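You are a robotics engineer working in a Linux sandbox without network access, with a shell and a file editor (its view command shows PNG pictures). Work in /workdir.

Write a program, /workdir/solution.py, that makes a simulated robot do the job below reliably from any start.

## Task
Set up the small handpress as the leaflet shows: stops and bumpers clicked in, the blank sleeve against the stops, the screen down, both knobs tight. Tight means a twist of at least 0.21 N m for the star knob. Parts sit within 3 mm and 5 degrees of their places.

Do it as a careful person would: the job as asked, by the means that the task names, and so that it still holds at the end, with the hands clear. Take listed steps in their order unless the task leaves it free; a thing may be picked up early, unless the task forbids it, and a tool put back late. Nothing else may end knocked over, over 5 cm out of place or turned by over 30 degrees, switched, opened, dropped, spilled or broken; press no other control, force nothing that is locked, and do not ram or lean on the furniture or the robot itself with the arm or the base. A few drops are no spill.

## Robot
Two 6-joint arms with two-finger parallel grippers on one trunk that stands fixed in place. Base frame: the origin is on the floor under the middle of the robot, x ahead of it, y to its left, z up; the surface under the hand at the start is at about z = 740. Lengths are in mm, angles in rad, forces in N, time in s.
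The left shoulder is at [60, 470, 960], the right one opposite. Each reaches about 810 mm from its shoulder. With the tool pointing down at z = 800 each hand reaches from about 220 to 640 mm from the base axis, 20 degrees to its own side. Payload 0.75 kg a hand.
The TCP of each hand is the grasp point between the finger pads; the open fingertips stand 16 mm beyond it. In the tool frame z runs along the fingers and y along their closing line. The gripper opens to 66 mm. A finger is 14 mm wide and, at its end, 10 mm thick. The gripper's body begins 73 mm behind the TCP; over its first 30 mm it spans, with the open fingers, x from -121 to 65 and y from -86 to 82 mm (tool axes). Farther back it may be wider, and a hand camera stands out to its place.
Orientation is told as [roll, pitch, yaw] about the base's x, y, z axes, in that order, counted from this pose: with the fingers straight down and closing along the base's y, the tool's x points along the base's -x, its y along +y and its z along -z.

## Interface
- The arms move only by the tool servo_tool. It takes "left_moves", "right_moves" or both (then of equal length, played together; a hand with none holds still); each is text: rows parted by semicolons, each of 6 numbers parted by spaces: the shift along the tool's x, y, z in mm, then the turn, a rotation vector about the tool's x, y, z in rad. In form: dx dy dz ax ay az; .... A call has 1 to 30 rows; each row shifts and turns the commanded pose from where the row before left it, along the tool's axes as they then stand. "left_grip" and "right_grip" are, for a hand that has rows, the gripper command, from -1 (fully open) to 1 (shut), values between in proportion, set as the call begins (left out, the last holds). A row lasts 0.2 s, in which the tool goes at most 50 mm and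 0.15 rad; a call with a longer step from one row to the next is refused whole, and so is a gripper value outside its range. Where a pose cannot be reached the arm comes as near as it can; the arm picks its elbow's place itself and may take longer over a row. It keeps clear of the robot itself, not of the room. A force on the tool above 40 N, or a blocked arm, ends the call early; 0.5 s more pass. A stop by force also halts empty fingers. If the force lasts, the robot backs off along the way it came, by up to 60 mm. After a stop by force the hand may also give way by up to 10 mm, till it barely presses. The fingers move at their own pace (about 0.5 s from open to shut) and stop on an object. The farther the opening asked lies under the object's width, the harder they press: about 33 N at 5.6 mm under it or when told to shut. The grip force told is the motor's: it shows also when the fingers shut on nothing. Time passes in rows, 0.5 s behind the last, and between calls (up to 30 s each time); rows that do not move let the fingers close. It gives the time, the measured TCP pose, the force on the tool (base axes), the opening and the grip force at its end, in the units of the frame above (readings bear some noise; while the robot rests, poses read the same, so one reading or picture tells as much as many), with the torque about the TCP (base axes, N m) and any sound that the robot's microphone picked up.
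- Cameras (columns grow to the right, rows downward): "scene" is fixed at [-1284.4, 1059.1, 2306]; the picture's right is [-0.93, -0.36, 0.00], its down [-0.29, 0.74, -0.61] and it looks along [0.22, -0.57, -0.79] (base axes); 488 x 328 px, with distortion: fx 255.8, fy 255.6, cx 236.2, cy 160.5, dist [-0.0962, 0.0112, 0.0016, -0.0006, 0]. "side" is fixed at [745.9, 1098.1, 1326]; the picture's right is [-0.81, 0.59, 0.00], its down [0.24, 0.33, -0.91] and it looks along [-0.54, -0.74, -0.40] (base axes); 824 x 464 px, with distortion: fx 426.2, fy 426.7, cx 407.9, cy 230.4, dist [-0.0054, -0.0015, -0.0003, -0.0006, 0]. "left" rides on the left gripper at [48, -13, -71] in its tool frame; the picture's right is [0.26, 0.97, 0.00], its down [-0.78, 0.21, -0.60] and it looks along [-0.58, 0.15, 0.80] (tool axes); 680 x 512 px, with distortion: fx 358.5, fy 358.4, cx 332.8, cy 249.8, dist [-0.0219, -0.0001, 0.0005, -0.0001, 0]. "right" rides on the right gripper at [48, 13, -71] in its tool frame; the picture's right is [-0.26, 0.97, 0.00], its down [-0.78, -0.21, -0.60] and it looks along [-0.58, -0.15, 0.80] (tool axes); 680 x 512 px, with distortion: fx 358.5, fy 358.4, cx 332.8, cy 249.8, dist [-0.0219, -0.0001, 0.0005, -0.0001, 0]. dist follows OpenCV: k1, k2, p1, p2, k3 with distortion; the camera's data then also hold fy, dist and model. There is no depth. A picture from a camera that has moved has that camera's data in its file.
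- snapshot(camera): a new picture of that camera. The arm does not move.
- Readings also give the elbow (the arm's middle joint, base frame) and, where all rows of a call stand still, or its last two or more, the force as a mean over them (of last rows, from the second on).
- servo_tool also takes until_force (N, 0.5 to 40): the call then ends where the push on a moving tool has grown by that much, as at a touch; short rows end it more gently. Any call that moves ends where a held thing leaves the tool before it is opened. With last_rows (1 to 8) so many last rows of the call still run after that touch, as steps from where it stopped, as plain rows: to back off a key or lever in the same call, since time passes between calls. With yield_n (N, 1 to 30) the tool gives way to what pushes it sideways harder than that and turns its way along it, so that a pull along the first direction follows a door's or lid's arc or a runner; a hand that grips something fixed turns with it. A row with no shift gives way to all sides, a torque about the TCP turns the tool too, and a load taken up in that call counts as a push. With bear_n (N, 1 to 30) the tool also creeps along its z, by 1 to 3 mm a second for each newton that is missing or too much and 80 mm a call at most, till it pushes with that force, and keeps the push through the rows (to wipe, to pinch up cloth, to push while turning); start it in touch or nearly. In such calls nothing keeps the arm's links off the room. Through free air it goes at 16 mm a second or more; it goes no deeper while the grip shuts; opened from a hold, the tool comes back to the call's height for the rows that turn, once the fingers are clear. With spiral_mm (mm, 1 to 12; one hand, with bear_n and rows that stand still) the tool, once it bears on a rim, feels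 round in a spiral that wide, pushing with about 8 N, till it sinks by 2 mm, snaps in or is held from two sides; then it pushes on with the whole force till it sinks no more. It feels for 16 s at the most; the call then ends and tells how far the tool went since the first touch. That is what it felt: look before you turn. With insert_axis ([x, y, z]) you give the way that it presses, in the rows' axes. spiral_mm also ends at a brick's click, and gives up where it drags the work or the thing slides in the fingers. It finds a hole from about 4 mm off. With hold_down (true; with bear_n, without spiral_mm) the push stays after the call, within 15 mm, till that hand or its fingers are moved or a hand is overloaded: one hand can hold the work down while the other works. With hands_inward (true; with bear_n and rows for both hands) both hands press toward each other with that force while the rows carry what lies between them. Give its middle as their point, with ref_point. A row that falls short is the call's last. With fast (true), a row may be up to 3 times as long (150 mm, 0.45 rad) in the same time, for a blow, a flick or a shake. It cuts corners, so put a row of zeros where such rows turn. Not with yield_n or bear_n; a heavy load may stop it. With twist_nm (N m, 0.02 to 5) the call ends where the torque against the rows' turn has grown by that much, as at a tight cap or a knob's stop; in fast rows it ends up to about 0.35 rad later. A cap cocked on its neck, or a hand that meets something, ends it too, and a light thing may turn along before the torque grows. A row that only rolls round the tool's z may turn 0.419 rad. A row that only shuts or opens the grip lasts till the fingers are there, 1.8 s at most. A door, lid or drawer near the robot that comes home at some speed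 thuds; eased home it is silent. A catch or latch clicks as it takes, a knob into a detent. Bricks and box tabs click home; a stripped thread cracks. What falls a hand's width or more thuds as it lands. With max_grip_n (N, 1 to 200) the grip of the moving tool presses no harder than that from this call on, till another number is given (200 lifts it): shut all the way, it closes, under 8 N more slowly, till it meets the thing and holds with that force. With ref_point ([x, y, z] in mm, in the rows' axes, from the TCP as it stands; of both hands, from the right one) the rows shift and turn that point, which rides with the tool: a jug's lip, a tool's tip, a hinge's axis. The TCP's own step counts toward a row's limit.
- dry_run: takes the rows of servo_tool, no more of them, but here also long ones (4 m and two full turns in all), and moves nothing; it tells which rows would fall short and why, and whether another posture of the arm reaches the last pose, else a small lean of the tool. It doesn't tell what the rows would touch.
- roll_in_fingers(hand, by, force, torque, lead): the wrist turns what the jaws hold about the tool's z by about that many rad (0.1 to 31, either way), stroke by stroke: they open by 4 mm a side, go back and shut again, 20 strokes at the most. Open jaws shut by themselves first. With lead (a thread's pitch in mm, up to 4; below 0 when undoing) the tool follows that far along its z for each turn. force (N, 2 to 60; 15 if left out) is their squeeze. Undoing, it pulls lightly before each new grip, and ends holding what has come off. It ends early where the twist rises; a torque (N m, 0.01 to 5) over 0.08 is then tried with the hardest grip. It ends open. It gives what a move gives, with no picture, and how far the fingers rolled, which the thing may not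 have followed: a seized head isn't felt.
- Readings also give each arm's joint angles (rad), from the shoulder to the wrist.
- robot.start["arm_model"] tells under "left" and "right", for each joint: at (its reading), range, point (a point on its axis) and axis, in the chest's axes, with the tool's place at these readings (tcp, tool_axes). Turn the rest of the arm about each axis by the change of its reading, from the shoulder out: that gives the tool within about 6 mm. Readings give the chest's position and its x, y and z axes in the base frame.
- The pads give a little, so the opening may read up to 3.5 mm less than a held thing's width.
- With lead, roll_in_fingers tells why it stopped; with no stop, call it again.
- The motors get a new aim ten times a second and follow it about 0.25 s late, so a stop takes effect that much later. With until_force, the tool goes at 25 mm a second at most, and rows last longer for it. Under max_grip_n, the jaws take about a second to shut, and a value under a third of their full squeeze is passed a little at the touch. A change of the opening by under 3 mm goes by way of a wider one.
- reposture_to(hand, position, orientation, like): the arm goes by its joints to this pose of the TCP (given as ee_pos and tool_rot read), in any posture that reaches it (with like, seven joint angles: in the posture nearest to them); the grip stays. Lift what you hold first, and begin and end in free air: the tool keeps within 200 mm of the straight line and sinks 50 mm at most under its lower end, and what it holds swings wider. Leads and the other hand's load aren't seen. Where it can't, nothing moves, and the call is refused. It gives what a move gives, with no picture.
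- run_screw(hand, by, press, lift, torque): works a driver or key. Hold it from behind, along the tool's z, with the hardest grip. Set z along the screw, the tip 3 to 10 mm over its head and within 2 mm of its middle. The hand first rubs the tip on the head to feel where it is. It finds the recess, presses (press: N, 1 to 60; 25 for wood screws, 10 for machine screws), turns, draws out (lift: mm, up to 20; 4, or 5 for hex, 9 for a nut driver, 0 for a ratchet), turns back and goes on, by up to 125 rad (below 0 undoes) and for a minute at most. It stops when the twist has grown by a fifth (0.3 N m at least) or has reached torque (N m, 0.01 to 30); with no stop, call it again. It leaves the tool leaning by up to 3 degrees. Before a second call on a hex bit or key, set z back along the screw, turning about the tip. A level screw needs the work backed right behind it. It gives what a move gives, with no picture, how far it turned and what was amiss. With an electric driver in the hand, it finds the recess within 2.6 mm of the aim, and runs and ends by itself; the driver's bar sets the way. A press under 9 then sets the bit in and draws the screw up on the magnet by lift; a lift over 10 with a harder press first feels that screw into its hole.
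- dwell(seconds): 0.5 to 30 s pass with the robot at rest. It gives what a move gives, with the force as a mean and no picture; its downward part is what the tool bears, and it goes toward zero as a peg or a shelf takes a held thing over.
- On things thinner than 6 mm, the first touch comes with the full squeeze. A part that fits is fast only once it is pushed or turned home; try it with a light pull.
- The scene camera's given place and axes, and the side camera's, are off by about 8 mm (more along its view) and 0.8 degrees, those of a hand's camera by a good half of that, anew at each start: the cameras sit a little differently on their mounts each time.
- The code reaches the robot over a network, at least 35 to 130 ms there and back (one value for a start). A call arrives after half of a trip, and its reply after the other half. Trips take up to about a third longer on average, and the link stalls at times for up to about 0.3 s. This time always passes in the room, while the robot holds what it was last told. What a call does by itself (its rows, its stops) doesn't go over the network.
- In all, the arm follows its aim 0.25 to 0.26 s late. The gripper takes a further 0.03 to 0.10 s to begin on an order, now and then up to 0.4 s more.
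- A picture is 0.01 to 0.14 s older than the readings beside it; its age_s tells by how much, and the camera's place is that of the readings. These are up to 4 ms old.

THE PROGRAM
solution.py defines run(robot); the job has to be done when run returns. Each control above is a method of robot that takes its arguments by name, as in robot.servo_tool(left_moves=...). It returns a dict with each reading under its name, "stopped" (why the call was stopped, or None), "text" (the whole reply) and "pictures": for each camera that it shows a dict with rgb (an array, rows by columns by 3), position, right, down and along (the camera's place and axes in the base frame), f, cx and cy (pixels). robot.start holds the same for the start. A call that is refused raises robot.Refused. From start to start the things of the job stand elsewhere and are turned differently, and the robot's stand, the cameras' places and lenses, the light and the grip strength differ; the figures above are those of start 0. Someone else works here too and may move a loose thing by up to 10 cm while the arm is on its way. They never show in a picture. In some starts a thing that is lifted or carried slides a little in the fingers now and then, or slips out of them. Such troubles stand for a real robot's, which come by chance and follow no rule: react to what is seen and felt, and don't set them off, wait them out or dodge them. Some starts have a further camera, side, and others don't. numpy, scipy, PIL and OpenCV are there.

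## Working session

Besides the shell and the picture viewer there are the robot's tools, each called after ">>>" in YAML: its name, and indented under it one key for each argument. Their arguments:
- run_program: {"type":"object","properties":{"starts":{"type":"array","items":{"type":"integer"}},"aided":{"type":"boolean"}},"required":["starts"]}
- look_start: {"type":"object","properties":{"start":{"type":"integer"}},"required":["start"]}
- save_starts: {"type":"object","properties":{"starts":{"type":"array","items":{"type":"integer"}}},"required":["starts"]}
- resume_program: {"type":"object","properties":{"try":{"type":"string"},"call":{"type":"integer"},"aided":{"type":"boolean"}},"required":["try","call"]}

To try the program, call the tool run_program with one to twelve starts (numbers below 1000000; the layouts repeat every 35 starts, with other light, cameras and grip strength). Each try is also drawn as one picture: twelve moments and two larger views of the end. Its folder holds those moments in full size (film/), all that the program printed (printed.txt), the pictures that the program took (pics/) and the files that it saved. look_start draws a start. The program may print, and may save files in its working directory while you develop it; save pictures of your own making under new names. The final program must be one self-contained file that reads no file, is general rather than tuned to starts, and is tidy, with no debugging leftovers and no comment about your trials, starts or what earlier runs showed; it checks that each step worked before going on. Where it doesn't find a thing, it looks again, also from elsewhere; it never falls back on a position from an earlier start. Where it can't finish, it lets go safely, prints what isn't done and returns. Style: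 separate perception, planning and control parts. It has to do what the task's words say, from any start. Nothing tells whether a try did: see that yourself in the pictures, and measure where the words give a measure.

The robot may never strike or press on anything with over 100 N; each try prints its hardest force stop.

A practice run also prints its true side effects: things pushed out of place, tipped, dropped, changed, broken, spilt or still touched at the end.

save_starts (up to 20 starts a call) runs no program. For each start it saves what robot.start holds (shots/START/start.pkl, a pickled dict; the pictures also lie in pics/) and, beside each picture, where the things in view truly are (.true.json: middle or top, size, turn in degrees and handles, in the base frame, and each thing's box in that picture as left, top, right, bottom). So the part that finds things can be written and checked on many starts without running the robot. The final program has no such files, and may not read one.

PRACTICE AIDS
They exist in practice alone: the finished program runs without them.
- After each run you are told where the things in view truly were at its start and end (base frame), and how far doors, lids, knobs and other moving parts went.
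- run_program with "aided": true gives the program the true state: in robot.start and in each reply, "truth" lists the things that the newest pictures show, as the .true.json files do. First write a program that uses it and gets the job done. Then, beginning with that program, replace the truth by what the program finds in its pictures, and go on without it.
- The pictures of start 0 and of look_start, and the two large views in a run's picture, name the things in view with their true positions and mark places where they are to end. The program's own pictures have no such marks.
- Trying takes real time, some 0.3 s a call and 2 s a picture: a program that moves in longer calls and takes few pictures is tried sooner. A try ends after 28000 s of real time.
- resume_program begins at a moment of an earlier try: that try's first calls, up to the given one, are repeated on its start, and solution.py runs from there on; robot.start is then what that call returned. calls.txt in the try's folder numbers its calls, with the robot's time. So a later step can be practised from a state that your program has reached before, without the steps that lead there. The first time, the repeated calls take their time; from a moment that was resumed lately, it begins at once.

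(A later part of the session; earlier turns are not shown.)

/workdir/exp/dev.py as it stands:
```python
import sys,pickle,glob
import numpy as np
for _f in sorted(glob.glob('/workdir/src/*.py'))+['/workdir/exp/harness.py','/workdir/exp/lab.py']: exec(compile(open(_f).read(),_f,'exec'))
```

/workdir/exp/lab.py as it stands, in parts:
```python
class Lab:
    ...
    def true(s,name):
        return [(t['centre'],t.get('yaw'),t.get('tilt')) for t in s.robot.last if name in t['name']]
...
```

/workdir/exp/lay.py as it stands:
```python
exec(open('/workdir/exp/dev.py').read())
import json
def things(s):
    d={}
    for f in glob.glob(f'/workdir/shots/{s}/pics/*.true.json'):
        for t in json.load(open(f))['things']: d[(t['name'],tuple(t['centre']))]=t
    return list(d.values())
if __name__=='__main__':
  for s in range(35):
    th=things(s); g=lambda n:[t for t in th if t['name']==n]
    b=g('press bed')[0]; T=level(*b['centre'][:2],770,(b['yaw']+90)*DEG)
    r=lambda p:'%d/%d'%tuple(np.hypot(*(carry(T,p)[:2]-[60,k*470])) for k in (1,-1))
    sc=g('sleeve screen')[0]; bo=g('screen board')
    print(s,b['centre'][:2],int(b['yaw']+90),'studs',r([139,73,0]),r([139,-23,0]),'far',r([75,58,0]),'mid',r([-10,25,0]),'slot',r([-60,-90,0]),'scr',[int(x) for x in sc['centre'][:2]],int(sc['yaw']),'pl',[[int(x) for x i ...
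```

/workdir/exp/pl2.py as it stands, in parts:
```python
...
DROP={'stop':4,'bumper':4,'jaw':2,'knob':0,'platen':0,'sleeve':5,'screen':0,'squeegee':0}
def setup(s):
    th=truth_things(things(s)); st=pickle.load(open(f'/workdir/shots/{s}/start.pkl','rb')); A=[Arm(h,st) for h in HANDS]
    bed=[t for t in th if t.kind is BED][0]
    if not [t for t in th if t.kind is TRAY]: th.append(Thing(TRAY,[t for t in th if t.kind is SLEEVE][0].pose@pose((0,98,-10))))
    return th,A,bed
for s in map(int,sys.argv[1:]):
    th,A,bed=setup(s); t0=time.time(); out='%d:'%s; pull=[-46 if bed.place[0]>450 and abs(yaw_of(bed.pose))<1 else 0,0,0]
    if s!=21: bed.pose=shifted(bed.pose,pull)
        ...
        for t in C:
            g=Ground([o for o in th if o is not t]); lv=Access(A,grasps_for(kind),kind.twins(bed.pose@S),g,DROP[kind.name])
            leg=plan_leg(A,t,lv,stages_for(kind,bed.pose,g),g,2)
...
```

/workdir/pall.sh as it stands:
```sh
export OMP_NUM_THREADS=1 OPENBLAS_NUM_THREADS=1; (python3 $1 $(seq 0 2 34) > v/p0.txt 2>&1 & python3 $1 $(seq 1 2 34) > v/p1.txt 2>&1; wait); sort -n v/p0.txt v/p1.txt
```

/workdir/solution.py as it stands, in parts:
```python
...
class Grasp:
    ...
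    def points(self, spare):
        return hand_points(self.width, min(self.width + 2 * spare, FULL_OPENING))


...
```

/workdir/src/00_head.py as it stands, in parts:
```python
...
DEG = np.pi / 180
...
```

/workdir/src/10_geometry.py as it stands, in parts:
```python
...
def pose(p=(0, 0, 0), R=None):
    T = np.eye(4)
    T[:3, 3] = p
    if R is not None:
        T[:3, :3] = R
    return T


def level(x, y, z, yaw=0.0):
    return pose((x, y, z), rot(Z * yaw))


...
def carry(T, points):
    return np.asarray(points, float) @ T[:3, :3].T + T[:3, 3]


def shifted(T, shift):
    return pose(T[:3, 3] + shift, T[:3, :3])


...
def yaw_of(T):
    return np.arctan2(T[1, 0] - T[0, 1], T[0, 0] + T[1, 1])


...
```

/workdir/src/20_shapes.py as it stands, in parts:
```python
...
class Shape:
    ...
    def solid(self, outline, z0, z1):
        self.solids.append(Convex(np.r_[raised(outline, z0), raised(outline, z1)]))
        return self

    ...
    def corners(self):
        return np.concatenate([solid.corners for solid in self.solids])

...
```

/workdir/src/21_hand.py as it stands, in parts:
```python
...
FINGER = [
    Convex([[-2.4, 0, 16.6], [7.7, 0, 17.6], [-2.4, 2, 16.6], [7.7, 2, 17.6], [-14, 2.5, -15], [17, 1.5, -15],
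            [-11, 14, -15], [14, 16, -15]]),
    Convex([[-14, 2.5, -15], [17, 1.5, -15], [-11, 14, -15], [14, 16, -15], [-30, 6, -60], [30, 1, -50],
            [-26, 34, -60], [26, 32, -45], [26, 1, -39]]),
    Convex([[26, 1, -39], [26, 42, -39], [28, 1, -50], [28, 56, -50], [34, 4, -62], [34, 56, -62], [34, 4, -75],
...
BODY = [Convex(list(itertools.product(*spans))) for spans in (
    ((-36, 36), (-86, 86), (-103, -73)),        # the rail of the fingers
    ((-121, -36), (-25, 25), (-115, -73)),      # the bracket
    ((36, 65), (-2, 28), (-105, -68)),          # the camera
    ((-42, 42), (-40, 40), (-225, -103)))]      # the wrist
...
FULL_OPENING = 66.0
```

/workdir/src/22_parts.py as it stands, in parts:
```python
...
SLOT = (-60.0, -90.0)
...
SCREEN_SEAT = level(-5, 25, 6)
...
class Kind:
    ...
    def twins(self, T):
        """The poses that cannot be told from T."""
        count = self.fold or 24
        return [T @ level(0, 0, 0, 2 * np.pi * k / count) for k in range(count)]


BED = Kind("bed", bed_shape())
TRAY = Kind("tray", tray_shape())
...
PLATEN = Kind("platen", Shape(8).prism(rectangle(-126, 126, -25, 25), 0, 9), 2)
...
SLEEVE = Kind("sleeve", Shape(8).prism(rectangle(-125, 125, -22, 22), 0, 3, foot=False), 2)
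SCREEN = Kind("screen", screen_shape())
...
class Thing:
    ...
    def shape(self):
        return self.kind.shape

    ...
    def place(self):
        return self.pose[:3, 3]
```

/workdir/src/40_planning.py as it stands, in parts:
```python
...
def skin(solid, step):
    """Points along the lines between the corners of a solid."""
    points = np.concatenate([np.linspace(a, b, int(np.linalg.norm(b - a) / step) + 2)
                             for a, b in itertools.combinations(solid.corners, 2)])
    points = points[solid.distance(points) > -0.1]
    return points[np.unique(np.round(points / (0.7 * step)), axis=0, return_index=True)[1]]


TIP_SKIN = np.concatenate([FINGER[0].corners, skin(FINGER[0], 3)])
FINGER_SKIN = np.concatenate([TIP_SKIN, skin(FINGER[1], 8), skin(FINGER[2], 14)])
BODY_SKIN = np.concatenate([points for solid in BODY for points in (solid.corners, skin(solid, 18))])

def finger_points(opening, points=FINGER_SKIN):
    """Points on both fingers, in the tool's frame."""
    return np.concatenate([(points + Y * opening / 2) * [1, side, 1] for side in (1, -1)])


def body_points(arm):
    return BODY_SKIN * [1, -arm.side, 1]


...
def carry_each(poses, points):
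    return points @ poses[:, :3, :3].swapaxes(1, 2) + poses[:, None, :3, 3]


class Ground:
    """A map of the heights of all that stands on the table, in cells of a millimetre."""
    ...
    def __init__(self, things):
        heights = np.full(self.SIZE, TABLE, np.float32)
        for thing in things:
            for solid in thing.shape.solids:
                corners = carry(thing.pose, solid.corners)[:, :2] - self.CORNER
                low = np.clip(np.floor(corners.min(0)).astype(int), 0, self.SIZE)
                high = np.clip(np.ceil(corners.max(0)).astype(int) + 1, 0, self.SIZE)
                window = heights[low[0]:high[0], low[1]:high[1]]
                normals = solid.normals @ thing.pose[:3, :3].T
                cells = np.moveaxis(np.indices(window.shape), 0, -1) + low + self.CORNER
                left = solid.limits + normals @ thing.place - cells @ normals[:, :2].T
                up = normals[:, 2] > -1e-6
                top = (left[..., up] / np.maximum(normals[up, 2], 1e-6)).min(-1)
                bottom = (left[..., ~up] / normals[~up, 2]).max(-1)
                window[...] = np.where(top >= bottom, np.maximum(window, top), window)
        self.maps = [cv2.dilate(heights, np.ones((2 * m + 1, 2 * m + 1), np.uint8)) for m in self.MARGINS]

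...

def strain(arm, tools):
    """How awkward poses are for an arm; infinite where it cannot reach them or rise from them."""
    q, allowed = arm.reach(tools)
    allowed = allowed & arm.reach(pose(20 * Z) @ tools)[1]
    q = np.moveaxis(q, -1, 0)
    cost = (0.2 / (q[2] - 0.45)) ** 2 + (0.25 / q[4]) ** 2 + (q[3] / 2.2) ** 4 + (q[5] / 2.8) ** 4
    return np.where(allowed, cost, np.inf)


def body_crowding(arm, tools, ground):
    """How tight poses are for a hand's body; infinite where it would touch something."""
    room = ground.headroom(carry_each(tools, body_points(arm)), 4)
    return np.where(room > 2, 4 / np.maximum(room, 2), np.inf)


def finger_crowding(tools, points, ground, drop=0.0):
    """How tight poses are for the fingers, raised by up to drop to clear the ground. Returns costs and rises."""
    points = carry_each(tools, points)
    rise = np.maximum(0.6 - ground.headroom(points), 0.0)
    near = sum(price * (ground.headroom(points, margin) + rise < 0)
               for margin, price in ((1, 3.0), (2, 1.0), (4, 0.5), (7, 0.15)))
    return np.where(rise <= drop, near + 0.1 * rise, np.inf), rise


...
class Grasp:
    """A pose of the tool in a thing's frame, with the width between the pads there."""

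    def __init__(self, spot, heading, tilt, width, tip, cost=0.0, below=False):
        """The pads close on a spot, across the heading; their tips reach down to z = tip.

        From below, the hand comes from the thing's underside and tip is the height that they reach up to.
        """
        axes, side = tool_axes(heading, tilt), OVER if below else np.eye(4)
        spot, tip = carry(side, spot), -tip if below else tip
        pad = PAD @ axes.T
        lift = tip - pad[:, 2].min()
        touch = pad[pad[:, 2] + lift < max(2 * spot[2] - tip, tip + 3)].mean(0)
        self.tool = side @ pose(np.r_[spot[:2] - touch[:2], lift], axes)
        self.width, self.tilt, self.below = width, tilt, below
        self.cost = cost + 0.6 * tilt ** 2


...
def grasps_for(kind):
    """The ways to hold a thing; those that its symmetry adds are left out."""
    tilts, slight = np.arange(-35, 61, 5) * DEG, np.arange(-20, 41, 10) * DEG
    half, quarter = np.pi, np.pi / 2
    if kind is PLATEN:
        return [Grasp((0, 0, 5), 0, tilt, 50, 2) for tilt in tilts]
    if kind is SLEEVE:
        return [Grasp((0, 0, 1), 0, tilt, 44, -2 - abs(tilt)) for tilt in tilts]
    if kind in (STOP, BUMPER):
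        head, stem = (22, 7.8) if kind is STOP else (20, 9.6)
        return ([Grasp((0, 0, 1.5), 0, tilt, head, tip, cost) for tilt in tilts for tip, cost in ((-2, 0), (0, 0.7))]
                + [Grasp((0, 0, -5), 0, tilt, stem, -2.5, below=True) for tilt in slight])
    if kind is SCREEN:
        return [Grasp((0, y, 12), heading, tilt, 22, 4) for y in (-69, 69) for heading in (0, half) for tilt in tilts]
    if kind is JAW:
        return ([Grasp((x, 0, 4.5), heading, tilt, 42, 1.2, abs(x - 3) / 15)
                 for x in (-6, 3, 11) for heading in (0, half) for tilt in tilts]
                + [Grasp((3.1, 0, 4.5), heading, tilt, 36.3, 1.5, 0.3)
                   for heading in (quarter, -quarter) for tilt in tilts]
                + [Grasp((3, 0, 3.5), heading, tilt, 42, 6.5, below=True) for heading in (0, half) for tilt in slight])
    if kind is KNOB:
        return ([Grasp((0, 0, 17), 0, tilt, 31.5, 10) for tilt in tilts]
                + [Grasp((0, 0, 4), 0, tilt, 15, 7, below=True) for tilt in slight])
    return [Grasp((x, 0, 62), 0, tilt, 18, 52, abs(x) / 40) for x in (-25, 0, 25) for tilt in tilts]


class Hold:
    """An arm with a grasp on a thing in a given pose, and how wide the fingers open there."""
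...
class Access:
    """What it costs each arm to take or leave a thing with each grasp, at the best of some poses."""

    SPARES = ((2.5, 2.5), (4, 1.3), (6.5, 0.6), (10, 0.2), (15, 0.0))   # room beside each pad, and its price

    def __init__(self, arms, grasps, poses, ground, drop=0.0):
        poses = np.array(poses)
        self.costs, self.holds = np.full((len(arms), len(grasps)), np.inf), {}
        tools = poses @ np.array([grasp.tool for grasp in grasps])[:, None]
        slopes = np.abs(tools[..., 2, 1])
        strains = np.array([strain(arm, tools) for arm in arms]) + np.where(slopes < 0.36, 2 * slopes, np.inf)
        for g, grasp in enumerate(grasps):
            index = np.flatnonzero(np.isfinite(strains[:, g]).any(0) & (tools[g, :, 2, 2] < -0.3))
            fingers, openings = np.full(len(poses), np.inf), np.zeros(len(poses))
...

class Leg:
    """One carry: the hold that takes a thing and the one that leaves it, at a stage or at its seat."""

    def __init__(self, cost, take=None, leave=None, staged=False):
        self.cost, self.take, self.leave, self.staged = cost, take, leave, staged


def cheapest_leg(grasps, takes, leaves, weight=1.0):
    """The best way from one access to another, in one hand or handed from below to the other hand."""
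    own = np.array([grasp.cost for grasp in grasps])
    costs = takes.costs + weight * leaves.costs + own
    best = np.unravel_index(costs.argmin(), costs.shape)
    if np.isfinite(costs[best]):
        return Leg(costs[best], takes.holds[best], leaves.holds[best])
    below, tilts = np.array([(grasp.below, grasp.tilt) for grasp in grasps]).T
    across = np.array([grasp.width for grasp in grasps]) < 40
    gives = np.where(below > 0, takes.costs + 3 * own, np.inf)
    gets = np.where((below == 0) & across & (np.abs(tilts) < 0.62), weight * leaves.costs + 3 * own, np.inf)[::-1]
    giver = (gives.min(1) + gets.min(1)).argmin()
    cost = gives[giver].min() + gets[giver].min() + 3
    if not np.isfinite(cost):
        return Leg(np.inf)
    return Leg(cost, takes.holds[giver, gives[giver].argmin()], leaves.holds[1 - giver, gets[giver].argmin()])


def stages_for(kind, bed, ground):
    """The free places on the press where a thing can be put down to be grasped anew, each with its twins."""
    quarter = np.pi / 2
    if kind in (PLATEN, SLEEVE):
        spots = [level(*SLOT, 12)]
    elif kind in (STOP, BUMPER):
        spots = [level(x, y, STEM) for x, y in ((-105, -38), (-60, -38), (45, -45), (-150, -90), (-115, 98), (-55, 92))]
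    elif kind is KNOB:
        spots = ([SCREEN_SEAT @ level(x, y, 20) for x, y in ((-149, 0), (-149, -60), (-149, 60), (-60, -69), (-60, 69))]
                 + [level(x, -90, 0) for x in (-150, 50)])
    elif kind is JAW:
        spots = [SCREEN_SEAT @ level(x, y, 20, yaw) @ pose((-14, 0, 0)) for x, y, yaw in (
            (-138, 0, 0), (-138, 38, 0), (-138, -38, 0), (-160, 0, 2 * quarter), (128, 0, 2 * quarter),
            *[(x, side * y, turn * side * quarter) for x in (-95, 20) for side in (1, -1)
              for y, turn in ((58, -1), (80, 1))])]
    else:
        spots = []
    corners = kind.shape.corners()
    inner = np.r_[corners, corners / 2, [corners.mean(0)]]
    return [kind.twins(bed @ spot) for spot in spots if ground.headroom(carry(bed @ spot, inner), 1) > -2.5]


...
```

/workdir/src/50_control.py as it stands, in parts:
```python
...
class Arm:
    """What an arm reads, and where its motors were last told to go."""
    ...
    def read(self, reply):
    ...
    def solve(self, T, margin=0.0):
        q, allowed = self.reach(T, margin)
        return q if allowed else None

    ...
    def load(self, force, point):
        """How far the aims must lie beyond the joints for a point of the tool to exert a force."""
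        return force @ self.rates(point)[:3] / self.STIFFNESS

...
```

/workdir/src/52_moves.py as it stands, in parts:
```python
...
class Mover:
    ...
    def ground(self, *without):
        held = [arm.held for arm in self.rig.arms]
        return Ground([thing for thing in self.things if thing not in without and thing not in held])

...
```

```bash
cd /workdir && kill -- -$(cat /tmp/bash_jobs.1000/cd577a085de9/pid); sort -n v/p0.txt v/p1.txt; OMP_NUM_THREADS=1 python3 -m cProfile -s tottime exp/pl2.py 4 2>&1 | head -22; python3 -c "
exec(open('exp/dev.py').read()); print(len(TIP_SKIN),len(FINGER_SKIN),len(BODY_SKIN))"
```

```text
0: pl1 st2 st1 stop!([ 390. -233.  755.] t48 y74 inf 0.2) bu1 bu1 sl2 sc0 jaw!([ 291. -359.  748.] t0 y148 0.2 0.3) ja11 kn3s kn2 sq0 48s
1: pl1 st1 st4h st4h bu1 bu1 sl1 sc1 jaw!([ 540. -372.  751.] t14 y-92 inf 0.5) ja1 kn2 kn1 sq0 97s
2: pl0 st1 st2 st2 bu2 bu3 sl4s sc0 jaw!([ 477. -187.  751.] t14 y83 0.7 0.3) jaw!([ 699. -183.  746.] t28 y133 inf 0.5) kn3s kn4s sq1 65s
3: pl1 st2 st4h ? bu1 bu1 sl1 sc1 jaw!([ 550. -370.  751.] t14 y-140 0.5 0.5) jaw!([ 653. -381.  748.] t0 y-47 inf 0.3) kn2 kn1 sq0 54s
4: platen!([458. 134. 758.] t0 y1 0.2 0.2) st1 st1 ? bu1 bu1 sl1 sc1 ja2 jaw!([ 656. -383.  743.] t14 y-9 2.3 0.2) kn1 kn1 sq0 29s
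5: pl1 st2 st1 st1 bu1 bu1 sl2 sc0 jaw!([ 413. -259.  751.] t14 y-58 0.2 0.3) jaw!([ 485. -476.  743.] t14 y-1 0.5 0.5) kn3 kn1 sq0 42s
6: pl1 st2 st1 ? bu1 bu1 sl2 sc0 jaw!([ 384. -462.  743.] t14 y-91 0.2 0.3) jaw!([ 285. -287.  749.] t13 y-122 0.2 0.5) kn3 kn1 sq0 30s
7: pl1 st2 st2 ? bu1 bu1 sl1 sc1 jaw!([ 673. -344.  743.] t14 y111 inf 0.5) ja2 kn2 kn1 sq0 25s
8: pl1 st2 st1 ? bu2 bu3 sl1 sc1 jaw!([ 333. -402.  748.] t0 y-165 0.2 inf) ja3 kn3 kn2 sq1 23s
9: pl1 st3 st1 st1 bu1 bu1 sl2 sc1 jaw!([ 637. -189.  751.] t14 y-151 inf 0.4) jaw!([ 474. -498.  743.] t14 y149 0.1 inf) kn3s kn2 sq1 47s
10: pl0 st2 st2 st4h bu1 bu1 sl3s sc1 jaw!([ 474. -414.  743.] t14 y-115 0.2 0.2) jaw!([ 522. -284.  758.] t5 y-69 0.4 0.5) kn3s kn2 sq1 82s
11: pl1 st2 st1 st1 bu1 ? sl2 sc0 jaw!([ 286. -362.  750.] t30 y30 0.3 0.3) jaw!([ 623. -395.  748.] t0 y10 3.6 0.5) kn3 kn1 sq0 32s
12: platen!([514. 180. 758.] t0 y-5 0.2 0.5) st1 st2 stop!([ 343. -201.  748.] t0 y0 0.2 inf) bu3 bumper!([ 559. -278.  762.] t0 y-94 0.2 inf) sl2 sc6 ja2 jaw!([ 598. -398.  751.] t14 y-82 inf 0.2) kn0 kn0 squeegee!([ 658. -375.  751.] t0 y-94 1.2 0.3) 38s
13: pl1 st2 st1 st4h bu1 bu1 sl2 sc0 jaw!([ 632. -154.  743.] t14 y177 0.6 0.3) ja3 kn3 kn2 sq0 73s
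14: pl1 st2 st1 st1 bu1 bu1 sl2 sc0 jaw!([ 469. -270.  759.] t6 y125 0.2 0.3) ja6 kn3 kn1 sq0 40s
15: pl1 st2 st1 st1 bumper!([ 526. -221.  748.] t56 y40 inf 0.2) bumper!([ 568. -274.  756.] t56 y-156 inf 0.2) sl1 sc1 jaw!([ 503. -313.  751.] t14 y-107 2.1 inf) jaw!([ 702. -390.  748.] t0 y22 inf 0.4) kn3 kn1 sq1 33s
16: pl1 st2 st1 st4 bu1 bu1 sl2 sc1 jaw!([ 333. -341.  751.] t14 y72 0.2 0.3) jaw!([ 666. -313.  743.] t14 y22 inf 0.5) kn3 kn1 sq0 33s
17: platen!([480. 135. 758.] t0 y11 0.2 0.2) st1 st1 st1 bu1 bu1 sl1 sc1 ja4 jaw!([ 684. -364.  743.] t14 y-143 0.9 0.2) kn1 kn1 sq0 50s
18: platen!([576. 229. 758.] t0 y4 0.2 0.6) st1 st3 stop!([ 498. -244.  752.] t180 y0 0.3 inf) bumper!([ 585. -160.  748.] t0 y-106 0.3 inf) bumper!([ 679. -162.  748.] t0 y38 1.1 inf) sl6 screen!([565. 368. 758.] t0 y4 0.1 0.3) ja1 ja1 kn0 kn1 squeegee!([ 687. -295.  751.] t0 y-90 inf 0.3) 32s
20: pl1 st2 st1 st1 bu1 bu2 sl2 sc1 jaw!([ 665. -331.  743.] t14 y-117 inf 0.3) jaw!([ 446. -148.  743.] t14 y-78 0.2 0.5) kn3 kn2 sq0 45s
4: platen!([458. 134. 758.] t0 y1 0.2 0.2) st1 st1 ? bu1 bu1 sl1 sc1 ja2 jaw!([ 656. -383.  743.] t14 y-9 2.3 0.2) kn1 kn1 sq0 35s
         1767355 function calls (1751596 primitive calls) in 36.203 seconds

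   Ordered by: internal time

   ncalls  tottime  percall  cumtime  percall filename:lineno(function)
    32608   16.632    0.001   25.825    0.001 40_planning.py:67(heights)
    34220    7.407    0.000    7.620    0.000 _methods.py:98(_clip)
     7634    2.008    0.000    2.026    0.000 40_planning.py:40(carry_each)
       16    1.245    0.078    1.896    0.118 40_planning.py:50(__init__)
    12438    0.999    0.000    1.005    0.000 40_planning.py:20(finger_points)
    32608    0.795    0.000   27.046    0.001 40_planning.py:71(headroom)
       35    0.661    0.019   32.446    0.927 40_planning.py:170(__init__)
    32666    0.521    0.000    0.521    0.000 {method 'round' of 'numpy.ndarray' objects}
    35016    0.509    0.000    0.509    0.000 {method 'astype' of 'numpy.ndarray' objects}
    31095    0.455    0.000   21.467    0.001 40_planning.py:95(<genexpr>)
    44293    0.443    0.000    0.443    0.000 {method 'reduce' of 'numpy.ufunc' objects}
       96    0.408    0.004    0.408    0.004 {dilate}
     7730    0.319    0.000    0.434    0.000 _index_tricks_impl.py:344(__getitem__)
     6219    0.242    0.000   29.013    0.005 40_planning.py:91(finger_crowding)
    34113    0.174    0.000    0.174    0.000 getlimits.py:698(__init__)
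    34220    0.167    0.000    7.939    0.000 fromnumeric.py:2241(clip)
151 332 396
```

```bash
cd /workdir && python3 - <<'E'
p='src/40_planning.py'; s=open(p).read()
a=s.index("        self.maps = ["); b=s.index("def strain(")
s=s[:a]+'''        self.maps = [cv2.dilate(heights, np.ones((2 * m + 1, 2 * m + 1), np.uint8)).ravel() for m in self.MARGINS]

    def cells(self, points):
        row, column = (points[..., k].astype(np.int32) - self.CORNER[k] for k in (0, 1))
        return row * self.SIZE[1] + column

    def heights(self, points, margin=0):
        return self.maps[self.MARGINS.index(margin)].take(self.cells(points), mode="clip")

    def headrooms(self, points, margins):
        """How high sets of points stay over everything within each of some margins around them."""
        cells, z = self.cells(points), np.ascontiguousarray(points[..., 2])
        return [(z - self.maps[self.MARGINS.index(m)].take(cells, mode="clip")).min(-1) for m in margins]

    def headroom(self, points, margin=0):
        return self.headrooms(points, [margin])[0]


'''+s[b:]
s=s.replace("row, column = (points[..., k].astype(np.int32) - self.CORNER[k] for k in (0, 1))","row, column = ((points[..., k] + (0.5 - int(self.CORNER[k]))).astype(np.int32) for k in (0, 1))")
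s=s.replace('''    return points @ poses[:, :3, :3].swapaxes(1, 2) + poses[:, None, :3, 3]''','''    """Points carried by each of several poses."""
    poses = poses.astype(np.float32)
    return (poses[:, :3, :3] @ points.T.astype(np.float32) + poses[:, :3, 3:]).swapaxes(1, 2)''')
s=s.replace('''    points = carry_each(tools, points)
    rise = np.maximum(0.6 - ground.headroom(points), 0.0)
    near = sum(price * (ground.headroom(points, margin) + rise < 0)
               for margin, price in ((1, 3.0), (2, 1.0), (4, 0.5), (7, 0.15)))
''','''    over, *beside = ground.headrooms(carry_each(tools, points), (0, 1, 2, 4, 7))
    rise = np.maximum(0.6 - over, 0.0)
    near = np.array([3.0, 1.0, 0.5, 0.15]) @ (beside + rise < 0)
''')
s=s.replace('''TIP_SKIN = np.concatenate([FINGER[0].corners, skin(FINGER[0], 3)])
FINGER_SKIN = np.concatenate([TIP_SKIN, skin(FINGER[1], 8), skin(FINGER[2], 14)])
BODY_SKIN = np.concatenate([points for solid in BODY for points in (solid.corners, skin(solid, 18))])''','''TIP_SKIN = skin(FINGER[0], 5)
FINGER_SKIN = np.concatenate([TIP_SKIN, skin(FINGER[1], 12), skin(FINGER[2], 22)])
BODY_SKIN = np.concatenate([skin(solid, step) for solid, step in zip(BODY, (20, 20, 15, 45))])''')
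s=s.replace('''    return points[np.unique(np.round(points / (0.7 * step)), axis=0, return_index=True)[1]]''','''    kept = list(solid.corners)
    for point in points:
        if np.linalg.norm(kept - point, axis=1).min() > 0.7 * step:
            kept.append(point)
    return np.array(kept)''')
s=s.replace('''    corners = kind.shape.corners()
    inner = np.r_[corners, corners / 2, [corners.mean(0)]]
    return [kind.twins(bed @ spot) for spot in spots if ground.headroom(carry(bed @ spot, inner), 1) > -2.5]''','''    return [kind.twins(bed @ spot) for spot in spots
            if ground.headroom(carry(bed @ spot, kind.shape.edges[:, 0]), 1) > -2.5]''')
s=s.replace('''    if kind in (PLATEN, SLEEVE):
        spots = [level(*SLOT, 12)]''','''    if kind is PLATEN:
        spots = [level(-15, 92, 0), level(-15, -40, 0), level(*SLOT, 12)]
    elif kind is SLEEVE:
        spots = [level(*SLOT, 12)]''')
s=s.replace('''                + [Grasp((3, 0, 3.5), heading''','''                + [Grasp((3.1, 0, 4.5), heading + askew, tilt, (width + 12 * abs(np.sin(askew))) / np.cos(askew), 1.5,
                         2 + 10 * abs(askew), rough=True)
                   for heading, width in ((0, 42), (half, 42), (quarter, 36.3), (-quarter, 36.3))
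                   for askew in np.array([-24, -12, 12, 24]) * DEG for tilt in tilts[1::2]]
                + [Grasp((3, 0, 3.5), heading''')
s=s.replace("cost=0.0, below=False):","cost=0.0, below=False, rough=False):")
s=s.replace("        self.width, self.tilt, self.below = width, tilt, below","        self.width, self.tilt, self.below, self.rough = width, tilt, below, rough")
s=s.replace('''that they reach up to.
''','''that they reach up to.
        A rough grasp does not lie flat on the thing's faces, and only serves to bring it to a stage.
''')
open(p,'w').write(s)
s=open('exp/pl2.py').read().replace(" and abs(yaw_of(bed.pose))<1","")
s=s.replace("lv=Access(A,grasps_for(kind),kind.twins(bed.pose@S),g,DROP[kind.name])","lv=Access(A,grasps_for(kind),kind.twins(bed.pose@S),g,DROP[kind.name]); lv.costs[:,[x.rough for x in grasps_for(kind)]]=np.inf")
open('exp/pl2.py','w').write(s)
E
OMP_NUM_THREADS=1 python3 -m cProfile -s tottime exp/pl2.py 4 2>&1 | head -16; python3 -c "
exec(open('exp/dev.py').read()); print(len(TIP_SKIN),len(FINGER_SKIN),len(BODY_SKIN))"
```

```text
4: pl3s st1 st1 ? bu1 bu1 sl1 sc1 ja2 ja6s kn1 kn1 sq0 23s
         4126003 function calls (4110248 primitive calls) in 24.615 seconds

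   Ordered by: internal time

   ncalls  tottime  percall  cumtime  percall filename:lineno(function)
    74350    4.042    0.000    4.073    0.000 40_planning.py:24(finger_points)
       57    3.418    0.060   20.920    0.367 40_planning.py:187(__init__)
    37175    2.079    0.000    9.016    0.000 40_planning.py:104(finger_crowding)
   195178    1.649    0.000    1.649    0.000 {method 'take' of 'numpy.ndarray' objects}
    38830    1.364    0.000    1.865    0.000 _index_tricks_impl.py:344(__getitem__)
    46378    1.250    0.000    1.623    0.000 40_planning.py:44(carry_each)
       16    1.237    0.077    1.899    0.119 40_planning.py:56(__init__)
   225286    1.191    0.000    1.191    0.000 {method 'reduce' of 'numpy.ufunc' objects}
    46478    1.189    0.000    6.062    0.000 40_planning.py:80(headrooms)
   139434    0.848    0.000    1.089    0.000 40_planning.py:74(<genexpr>)
61 134 180
```

```bash
cd /workdir && python3 - <<'E'
p='src/40_planning.py'; s=open(p).read()
a=s.index("def finger_crowding("); b=s.index("# -----",a)
s=s[:a]+'''def finger_crowding(tools, points, openings, ground):
    """How high fingers at several poses and openings stay over the ground, and over what is near them."""
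    spread = (tools[:, :3, 1] * openings[:, None] / 2).astype(np.float32)[:, None]
    return np.minimum(*(ground.headrooms(carry_each(tools, points * [1, side, 1]) + side * spread, (0, 1, 2, 4, 7))
                        for side in (1, -1)))


'''+s[b:]
a=s.index("    def __init__(self, arms, grasps, poses"); b=s.index("class Leg:")
s=s[:a]+'''    NEARNESS = np.array([3.0, 1.0, 0.5, 0.15])      # the price of passing within 1, 2, 4 and 7 mm of something

    def __init__(self, arms, grasps, poses, ground, drop=0.0):
        """With drop, the thing may be let go that much above the poses."""
        self.arms, self.grasps, self.poses = arms, grasps, np.array(poses)
        tools = self.poses @ np.array([grasp.tool for grasp in grasps])[:, None]
        costs = np.full((len(arms), *tools.shape[:2]), np.inf)
        self.openings = np.zeros(tools.shape[:2])
        g, k = np.nonzero((np.abs(tools[..., 2, 1]) < 0.36) & (tools[..., 2, 2] < -0.3))
        strains = np.array([strain(arm, tools[g, k]) for arm in arms])
        usable = np.isfinite(strains).any(0)
        g, k, strains = g[usable], k[usable], strains[:, usable]
        tools, widths = tools[g, k], np.array([grasp.width for grasp in grasps])[g]
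        slopes, shut = np.abs(tools[:, 2, 1]), finger_crowding(tools, TIP_SKIN, widths, ground)
        fingers, rises, index = np.full(len(g), np.inf), np.zeros(len(g)), np.flatnonzero(shut[0] > 0.6 - drop)
        for spare, price in self.SPARES:
            opening = np.minimum(widths[index] + 2 * spare, FULL_OPENING)
            room = np.minimum(shut[:, index], finger_crowding(tools[index], FINGER_SKIN, opening, ground))
            rise = np.maximum(0.6 - room[0], 0.0)
            cost = price + self.NEARNESS @ (room[1:] + rise < 0) + 0.1 * rise + 2 * slopes[index]
            better = (rise <= drop) & (spare > 1 + 8 * slopes[index]) & (cost < fingers[index])
            chosen = index[better]
            fingers[chosen], rises[chosen] = cost[better], rise[better]
            self.openings[g[chosen], k[chosen]] = opening[better]
            index = index[rise <= drop]
        tools[:, 2, 3] += rises
        for a, arm in enumerate(arms):
            index = np.flatnonzero(np.isfinite(strains[a] + fingers))
            costs[a, g[index], k[index]] = strains[a, index] + fingers[index] + body_crowding(arm, tools[index], ground)
        self.costs, self.best = costs.min(2), costs.argmin(2)

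    def hold(self, a, g):
        k = self.best[a, g]
        return Hold(self.arms[a], self.grasps[g], self.poses[k], self.openings[g, k])


'''+s[b:]
s=s.replace("takes.holds[best], leaves.holds[best]","takes.hold(*best), leaves.hold(*best)")
s=s.replace("takes.holds[giver, gives[giver].argmin()], leaves.holds[1 - giver, gets[giver].argmin()]","takes.hold(giver, gives[giver].argmin()), leaves.hold(1 - giver, gets[giver].argmin())")
s=s.replace("and its price\n\n    NEAR","and its price\n    NEAR")
open(p,'w').write(s)
E
python3 exp/pl2.py 4 && bash pall.sh exp/pl2.py | sed 's/ ?//g'
```

```text
4: pl3s st1 st1 ? bu1 bu1 sl1 sc1 ja2 ja6s kn1 kn1 sq0 4s
0: pl1 st2 st1 stop!([ 390. -233.  755.] t48 y74 inf 0.2) bu1 bu1 sl2 sc0 ja3s ja6s kn3s kn2 sq0 5s
1: pl1 st1 st4h st4h bu1 bu1 sl1 sc1 ja4s jaw!([ 540. -372.  751.] t14 y-92 inf 0.3) kn2 kn1 sq0 6s
2: pl0 st1 st2 st2 bu2 bu3 sl4s sc0 ja5s jaw!([ 699. -183.  746.] t28 y133 inf 0.5) kn3s kn4s sq1 4s
3: pl1 st2 st4h bu1 bu1 sl1 sc1 ja5s jaw!([ 653. -381.  748.] t0 y-47 inf 0.3) kn2 kn1 sq0 4s
4: pl3s st1 st1 bu1 bu1 sl1 sc1 ja2 ja6s kn1 kn1 sq0 3s
5: pl1 st2 st1 st1 bu1 bu1 sl2 sc0 ja3s ja4s kn3 kn1 sq0 4s
6: pl1 st2 st1 bu1 bu1 sl2 sc0 ja3s ja4 kn3 kn1 sq0 3s
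7: pl1 st2 st2 bu1 bu1 sl1 sc1 ja4s jaw!([ 673. -344.  743.] t14 y111 inf 0.3) kn2 kn1 sq0 3s
8: pl1 st2 st1 bu2 bu3 sl1 sc1 jaw!([ 333. -402.  748.] t0 y-165 0.2 inf) ja3 kn3 kn2 sq1 3s
9: pl1 st3 st1 st1 bu1 bu1 sl2 sc1 ja4s jaw!([ 637. -189.  751.] t14 y-151 0.7 inf) kn3s kn2 sq1 5s
10: pl0 st2 st2 st4h bu1 bu1 sl3s sc1 ja3s ja5s kn3s kn2 sq1 6s
11: pl1 st2 st1 st1 bu1 sl2 sc0 ja4s ja7s kn3 kn1 sq0 4s
12: pl10s st1 st1 st3 bu2 bu6s sl1 sc1 ja2 ja7 kn0 kn0 squeegee!([ 658. -375.  751.] t0 y-94 1.2 0.2) 4s
13: pl1 st2 st1 st4h bu1 bu1 sl2 sc0 ja3s ja6s kn3 kn2 sq0 5s
14: pl1 st2 st1 st1 bu1 bu1 sl2 sc0 ja3s ja4s kn3 kn1 sq0 4s
15: pl1 st2 st1 st1 bumper!([ 526. -221.  748.] t56 y40 inf 0.2) bumper!([ 568. -274.  756.] t56 y-156 inf 0.2) sl1 sc1 jaw!([ 503. -313.  751.] t14 y-107 1.1 inf) jaw!([ 702. -390.  748.] t0 y22 inf 0.4) kn3 kn1 sq1 3s
16: pl1 st2 st1 st3 bu1 bu1 sl2 sc1 ja4s jaw!([ 666. -313.  743.] t14 y22 inf 0.5) kn3 kn1 sq0 4s
17: pl3s st1 st1 st1 bu1 bu1 sl1 sc1 ja4 ja4s kn1 kn1 sq0 4s
18: pl2 st1 st2 st9sh bu2 bumper!([ 679. -162.  748.] t0 y38 0.8 inf) sl2 sc2 ja1 ja1 kn0 kn1 squeegee!([ 687. -295.  751.] t0 y-90 inf 0.2) 3s
19: pl0 st1 st1 bu1 bu1 sl3s sc0 ja4s ja6s kn3s kn2 sq1 4s
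20: pl1 st2 st1 st1 bu1 bu2 sl2 sc1 ja3s ja9s kn3 kn2 sq0 4s
21: pl1 st2 st1 st4h bu1 bu1 sl2 sc1 ja4s jaw!([ 333. -344.  747.] t28 y22 0.2 inf) kn3s kn2 sq1 5s
22: pl1 st1 st1 st1 bu1 bumper!([ 566. -285.  758.] t90 y-152 inf 0.2) sl1 sc1 ja4s ja8s kn2 kn1 sq0 4s
23: pl0 st1 stop!([ 320. -111.  755.] t48 y-170 inf 0.2) stop!([ 442. -123.  755.] t48 y-139 inf 0.2) bu2 bu1 sl3s sc0 ja3s jaw!([ 682. -205.  743.] t14 y-146 inf 0.3) kn2 kn3 sq1 4s
24: pl1 st2 st1 bu2 sl1 sc1 jaw!([ 510. -541.  743.] t14 y-176 0.1 inf) ja3 kn3 kn1 sq1 2s
25: pl1 st2 st1 st1 bu1 bu4h sl2 sc0 ja3s jaw!([ 664. -305.  743.] t14 y-16 inf 0.5) kn3 kn1 sq0 5s
26: pl1 st2 st1 st1 bu1 bumper!([ 520. -255.  756.] t56 y-80 inf 0.2) sl2 sc0 ja3s ja6s kn3 kn1 sq0 5s
27: pl1 st2 st4h bu1 sl2 sc0 ja5s ja9s kn3 kn2 sq0 4s
28: pl1 st2 st1 st3 bu1 bu4h sl2 sc0 ja3s ja3 kn3 kn2 sq0 4s
29: pl0 st1 st1 st1 bu1 bu1 sl3s sc0 ja4s ja5s kn3s kn2 sq1 5s
30: pl0 st1 st2 st4h bu1 bu1 sl3s sc0 ja3s ja4s kn3s kn2 sq1 5s
31: pl0 st2 st1 st4h bu2 sl3s sc0 ja4s jaw!([ 657. -268.  748.] t0 y-44 inf 0.5) kn3s kn2 sq1 5s
32: pl3s st1 st2 st2 bu1 bu1 sl1 sc1 ja4s ja13s kn1 kn1 sq0 4s
33: pl1 st1 st1 st1 bu3 bumper!([ 552. -217.  748.] t56 y-63 inf 0.2) sl1 sc1 ja4s ja5s kn2 kn1 sq0 4s
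34: pl1 st2 st1 bu1 bu1 sl2 sc0 ja5s ja13s kn3 kn2 sq0 4s
```

```bash
cd /workdir && cat > exp/pl3.py <<'E'
import sys; a=sys.argv[1:]; sys.argv=sys.argv[:1]
exec(open('/workdir/exp/pl2.py').read())
def why(s,xy,goal=None):
    th,A,bed=setup(s); bed.pose=shifted(bed.pose,[-46 if bed.place[0]>450 else 0,0,0])
    t=min(th,key=lambda t:np.hypot(*(t.place[:2]-xy))+99*(t.kind in(TRAY,BED)))
    if goal is not None:
        [o for o in th if o.kind is SCREEN][0].pose=bed.pose@SCREEN_SEAT; t.pose=bed.pose@goal
    g=Ground([o for o in th if o is not t]); R=[]
    print(s,t.kind.name,t.place,'low',g.headroom(carry(t.pose,t.shape.corners())),'axis',t.pose[:3,2])
    for gr in grasps_for(t.kind):
        for P in t.kind.twins(t.pose):
            T=P@gr.tool
            if abs(T[2,1])>.36 or T[2,2]>-.3 or (gr.rough and goal is not None): continue
            for arm in A:
                q=arm.chain.solve(T); w=np.linalg.norm(T[:3,3]-199.7*T[:3,2]-arm.chain.shoulder)
                if w>630: continue
                f=g.headroom(carry(T,finger_points(gr.width+5))); f0=g.headroom(carry(T,finger_points(gr.width,TIP_SKIN))); b=g.headroom(carry(T,body_points(arm)),4)
                R.append((min(f,f0,b/2,(596-w)/3),arm.name,'tilt %.0f'%(gr.tilt/DEG),'w%.0f'%gr.width,'fing %.1f %.1f body %.0f wrist %.0f strain %.1f'%(f,f0,b,w,strain(arm,T[None])[0]),T[:3,2],q))
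    for r in sorted(R,key=lambda r:-r[0])[:3]: print('   ',*r[1:])
why(33,(552,-217)); why(0,(390,-233)); why(26,(520,-255)); why(22,(566,-285))
why(8,(333,-402),level(139,73,26)); why(9,(637,-189),level(139,-23,26))
for s,p in ((1,(540,-372)),(2,(699,-183)),(3,(653,-381)),(7,(673,-344)),(15,(702,-390)),(16,(666,-313)),(23,(682,-205)),(31,(657,-268))): why(s,p)
E
python3 exp/pl3.py
```

```text
33 bumper [ 552.26 -217.38  747.56] low -0.7311828220797452 axis [-0.74 -0.38  0.56]
    right tilt 55 w20 fing 1.2 2.6 body 45 wrist 539 strain inf [ 0.13 -0.17 -0.98] [ 0.56  0.91  1.15 -0.24  1.08 -3.09]
    right tilt 50 w20 fing 1.1 3.3 body 42 wrist 520 strain inf [ 0.2  -0.12 -0.97] [ 0.55  0.85  1.27 -0.26  0.93 -3.07]
    right tilt 45 w20 fing 0.8 3.2 body 38 wrist 502 strain inf [ 0.27 -0.07 -0.96] [ 0.55  0.8   1.38 -0.28  0.79 -3.05]
0 stop [ 390.36 -233.39  755.27] low -7.754740031815686 axis [ 0.71 -0.2   0.67]
    right tilt 40 w22 fing -3.4 -3.9 body 59 wrist 409 strain 0.1 [-0.1   0.2  -0.97] [0.49 0.54 1.86 0.33 0.77 0.34]
    right tilt 45 w22 fing -3.6 -4.1 body 57 wrist 393 strain 0.2 [-0.02  0.19 -0.98] [0.51 0.5  1.93 0.3  0.65 0.38]
    right tilt 35 w22 fing -4.0 -4.5 body 60 wrist 424 strain 0.1 [-0.19  0.21 -0.96] [0.47 0.59 1.79 0.36 0.88 0.3 ]
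26 bumper [ 520.18 -255.14  755.56] low -0.7311828220797452 axis [-0.82 -0.14  0.56]
    right tilt 50 w20 fing -3.5 0.4 body 12 wrist 465 strain 1.4 [ 0.08  0.22 -0.97] [ 0.37  0.68  1.59  0.26  0.73 -2.97]
    right tilt 45 w20 fing -3.7 0.3 body 17 wrist 448 strain 1.4 [ 0.17  0.22 -0.96] [ 0.39  0.64  1.67  0.24  0.6  -2.95]
    right tilt 40 w20 fing -4.0 0.1 body 32 wrist 432 strain 1.5 [ 0.25  0.21 -0.94] [ 0.4   0.61  1.75  0.22  0.46 -2.92]
22 bumper [ 565.53 -285.12  758.  ] low 0.20001220703125 axis [-0.47  0.88  0.  ]
    right tilt 60 w20 fing 1.2 1.2 body -3 wrist 535 strain 0.2 [ 0.23 -0.44 -0.87] [ 0.57  0.93  1.17 -0.58  1.15 -1.22]
    right tilt 60 w20 fing -1.5 -1.5 body -5 wrist 535 strain 0.2 [ 0.23 -0.44 -0.87] [ 0.56  0.94  1.17 -0.58  1.14 -1.22]
    right tilt -35 w20 fing -2.7 0.4 body -7 wrist 549 strain 0.5 [ 0.38 -0.72 -0.57] [ 0.68  1.09  1.07 -0.96  1.38  2.16]
8 jaw [615.  23. 796.] low 0.0 axis [0. 0. 1.]
    left tilt 55 w42 fing 1.2 1.2 body 22 wrist 588 strain inf [ 0.82  0.   -0.57] [ 0.86  1.19  0.68 -1.01  0.83  1.41]
    left tilt 60 w42 fing 1.2 1.2 body 13 wrist 583 strain inf [ 0.87  0.   -0.5 ] [ 0.88  1.19  0.74 -1.18  0.8   1.58]
    left tilt 60 w42 fing 1.2 1.2 body 13 wrist 589 strain inf [ 0.87  0.   -0.5 ] [ 0.87  1.22  0.67 -1.14  0.81  1.52]
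9 jaw [615. -23. 796.] low 0.0 axis [0. 0. 1.]
    right tilt 55 w42 fing 1.2 1.2 body 22 wrist 588 strain inf [ 0.82  0.   -0.57] [ 0.86  1.19  0.68 -1.01  0.83  1.41]
    right tilt 60 w42 fing 1.2 1.2 body 13 wrist 583 strain inf [ 0.87  0.   -0.5 ] [ 0.88  1.19  0.74 -1.18  0.8   1.57]
    right tilt 60 w42 fing 1.2 1.2 body 13 wrist 589 strain inf [ 0.87  0.   -0.5 ] [ 0.86  1.22  0.66 -1.14  0.81  1.52]
1 jaw [ 540.11 -371.9   751.23] low -0.2029662928827065 axis [0.01 0.24 0.97]
    right tilt 35 w36 fing 0.2 0.8 body 29 wrist 392 strain 0.6 [ 0.57 -0.22 -0.79] [ 0.38  0.59  1.93 -1.34  0.44  1.54]
    right tilt -5 w36 fing 0.2 0.8 body 9 wrist 524 strain 0.1 [-0.1  -0.24 -0.97] [ 0.28  0.85  1.25 -0.22  1.22  0.42]
    right tilt 0 w36 fing 0.2 0.8 body 12 wrist 507 strain 0.1 [-0.01 -0.24 -0.97] [ 0.3   0.79  1.35 -0.26  1.09  0.46]
2 jaw [ 698.93 -183.07  746.5 ] low -0.5443824427031814 axis [ 0.32 -0.34  0.88]
    right tilt 50 w51 fing -45.9 2.5 body -17 wrist 621 strain inf [ 0.44 -0.02 -0.9 ] [0.48  nan  nan  nan  nan  nan]
    right tilt 60 w51 fing -55.0 0.8 body -24 wrist 607 strain inf [ 0.57 -0.1  -0.81] [0.53  nan  nan  nan  nan  nan]
3 jaw [ 652.82 -380.66  748.  ] low 0.0 axis [0. 0. 1.]
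    right tilt 0 w45 fing 2.5 2.5 body 16 wrist 598 strain inf [ 0.  0. -1.] [0.14 1.21 0.51 0.   1.42 2.95]
    right tilt 0 w51 fing 2.5 2.5 body 16 wrist 599 strain inf [ 0.  0. -1.] [ 0.15  1.21  0.5   0.    1.43 -2.59]
    right tilt 0 w51 fing 1.5 1.5 body 11 wrist 604 strain inf [ 0.  0. -1.] [0.14 1.28 0.36 0.   1.5  0.54]
7 jaw [ 673.11 -343.9   743.23] low -0.4029784999139565 axis [ 0.09 -0.23  0.97]
    right tilt -10 w45 fing -0.4 0.2 body -1 wrist 597 strain inf [ 0.09  0.22 -0.97] [ 0.14  1.21  0.54  0.21  1.28 -2.98]
    right tilt -10 w40 fing -0.6 0.0 body -2 wrist 601 strain inf [ 0.06  0.32 -0.95] [0.1  1.26 0.46 0.32 1.34 2.62]
    right tilt 10 w40 fing -0.1 0.4 body -3 wrist 602 strain inf [ 0.09  0.25 -0.96] [ 0.12  1.27  0.41  0.25  1.34 -0.05]
15 jaw [ 702.03 -390.2   748.  ] low 0.0 axis [0. 0. 1.]
    right tilt -20 w51 fing 9.5 9.5 body -2 wrist 576 strain 1.5 [ 0.34 -0.01 -0.94] [ 0.15  1.07  0.83 -0.08  0.9  -2.92]
    right tilt -10 w45 fing 9.5 9.5 body 8 wrist 610 strain inf [ 0.17  0.03 -0.98] [0.12  nan  nan  nan  nan  nan]
    right tilt -10 w51 fing 9.5 9.5 body 14 wrist 611 strain inf [ 0.17 -0.01 -0.98] [0.14  nan  nan  nan  nan  nan]
16 jaw [ 666.12 -313.16  743.23] low -0.4029784999139565 axis [-0.22 -0.09  0.97]
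    right tilt -20 w36 fing -0.1 0.5 body 42 wrist 595 strain inf [ 0.08  0.4  -0.91] [0.12 1.22 0.57 0.42 1.24 1.15]
    right tilt 5 w42 fing 5.5 5.5 body -0 wrist 592 strain 2.6 [ 0.15  0.06 -0.99] [0.25 1.16 0.63 0.02 1.19 3.  ]
    right tilt 10 w45 fing -0.2 0.4 body 9 wrist 595 strain inf [ 0.1   0.21 -0.97] [ 0.19  1.19  0.57  0.2   1.25 -2.25]
23 jaw [ 681.57 -205.26  743.23] low -0.4029784999139565 axis [0.2  0.14 0.97]
    right tilt -30 w51 fing 2.8 3.0 body -10 wrist 617 strain inf [ 0.31 -0.04 -0.95] [0.46  nan  nan  nan  nan  nan]
    right tilt 30 w45 fing -4.1 4.3 body -14 wrist 619 strain inf [ 0.28  0.06 -0.96] [0.42  nan  nan  nan  nan  nan]
    right tilt 30 w51 fing 2.6 2.9 body -16 wrist 622 strain inf [ 0.31 -0.04 -0.95] [0.45  nan  nan  nan  nan  nan]
31 jaw [ 656.7  -267.78  748.  ] low 0.0 axis [0. 0. 1.]
    right tilt 10 w51 fing -0.4 9.3 body 0 wrist 605 strain inf [ 0.16 -0.06 -0.98] [ 0.36  1.33  0.27 -0.11  1.41  0.72]
    right tilt -5 w42 fing -8.9 9.2 body 9 wrist 625 strain inf [ 0.06 -0.06 -1.  ] [0.34  nan  nan  nan  nan  nan]
    right tilt 0 w45 fing 2.5 2.5 body 16 wrist 629 strain inf [ 0.  0. -1.] [0.32  nan  nan  nan  nan  nan]
```

```bash
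cd /workdir && python3 -c "
exec(open('exp/dev.py').read())
st=pickle.load(open('shots/8/start.pkl','rb')); a=Arm('left',st); print(a.chain.low,a.chain.high)
import json
for s in (0,23,26):
  for f in glob.glob(f'shots/{s}/pics/*right*.true.json'):
    print(s,[(t['name'][-6:],t['centre'],t.get('yaw'),t.get('tilt')) for t in json.load(open(f))['things'] if t['name'][-4:] in ('stop','mper','oard')])
"; python3 - <<'E'
import cv2,numpy as np,glob
ims=[cv2.imread(glob.glob(f'/workdir/shots/{s}/pics/*right.png')[0])[::-1,::-1] for s in (0,23)]
cv2.imwrite('/workdir/v/a.png',np.hstack(ims))
E
```

```text
[-3.05 -1.82  0.03 -3.05 -1.83 -3.05] [3.05 1.22 3.11 3.05 2.2  3.05]
0 [('r stop', [339.0, -254.0, 754.0], -103.0, 0), ('r stop', [389.0, -233.0, 754.0], 74.0, 48), ('r stop', [332.0, -151.0, 746.0], 35.0, 0), ('bumper', [481.0, -216.0, 761.0], -90.0, 0), ('bumper', [565.0, -163.0, 747.0], -65.0, 0), (' board', [462.0, -321.0, 754.0], -90.0, 0)]
23 [('r stop', [320.0, -112.0, 754.0], -170.0, 48), ('r stop', [358.0, -51.0, 746.0], -3.0, 0), ('r stop', [443.0, -124.0, 754.0], -139.0, 48), ('bumper', [492.0, -56.0, 747.0], 165.0, 0), ('bumper', [580.0, -90.0, 755.0], -136.0, 0), (' board', [446.0, 427.0, 749.0], -94.0, 0)]
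26 [('r stop', [344.0, -163.0, 746.0], 24.0, 0), ('r stop', [376.0, -223.0, 760.0], -94.0, 0), ('r stop', [388.0, -160.0, 746.0], 10.0, 0), ('bumper', [487.0, -161.0, 747.0], 105.0, 0), ('bumper', [521.0, -255.0, 755.0], -80.0, 56), (' board', [448.0, -334.0, 754.0], -94.0, 0), (' board', [481.0, 339.0, 749.0], -86.0, 0)]
```

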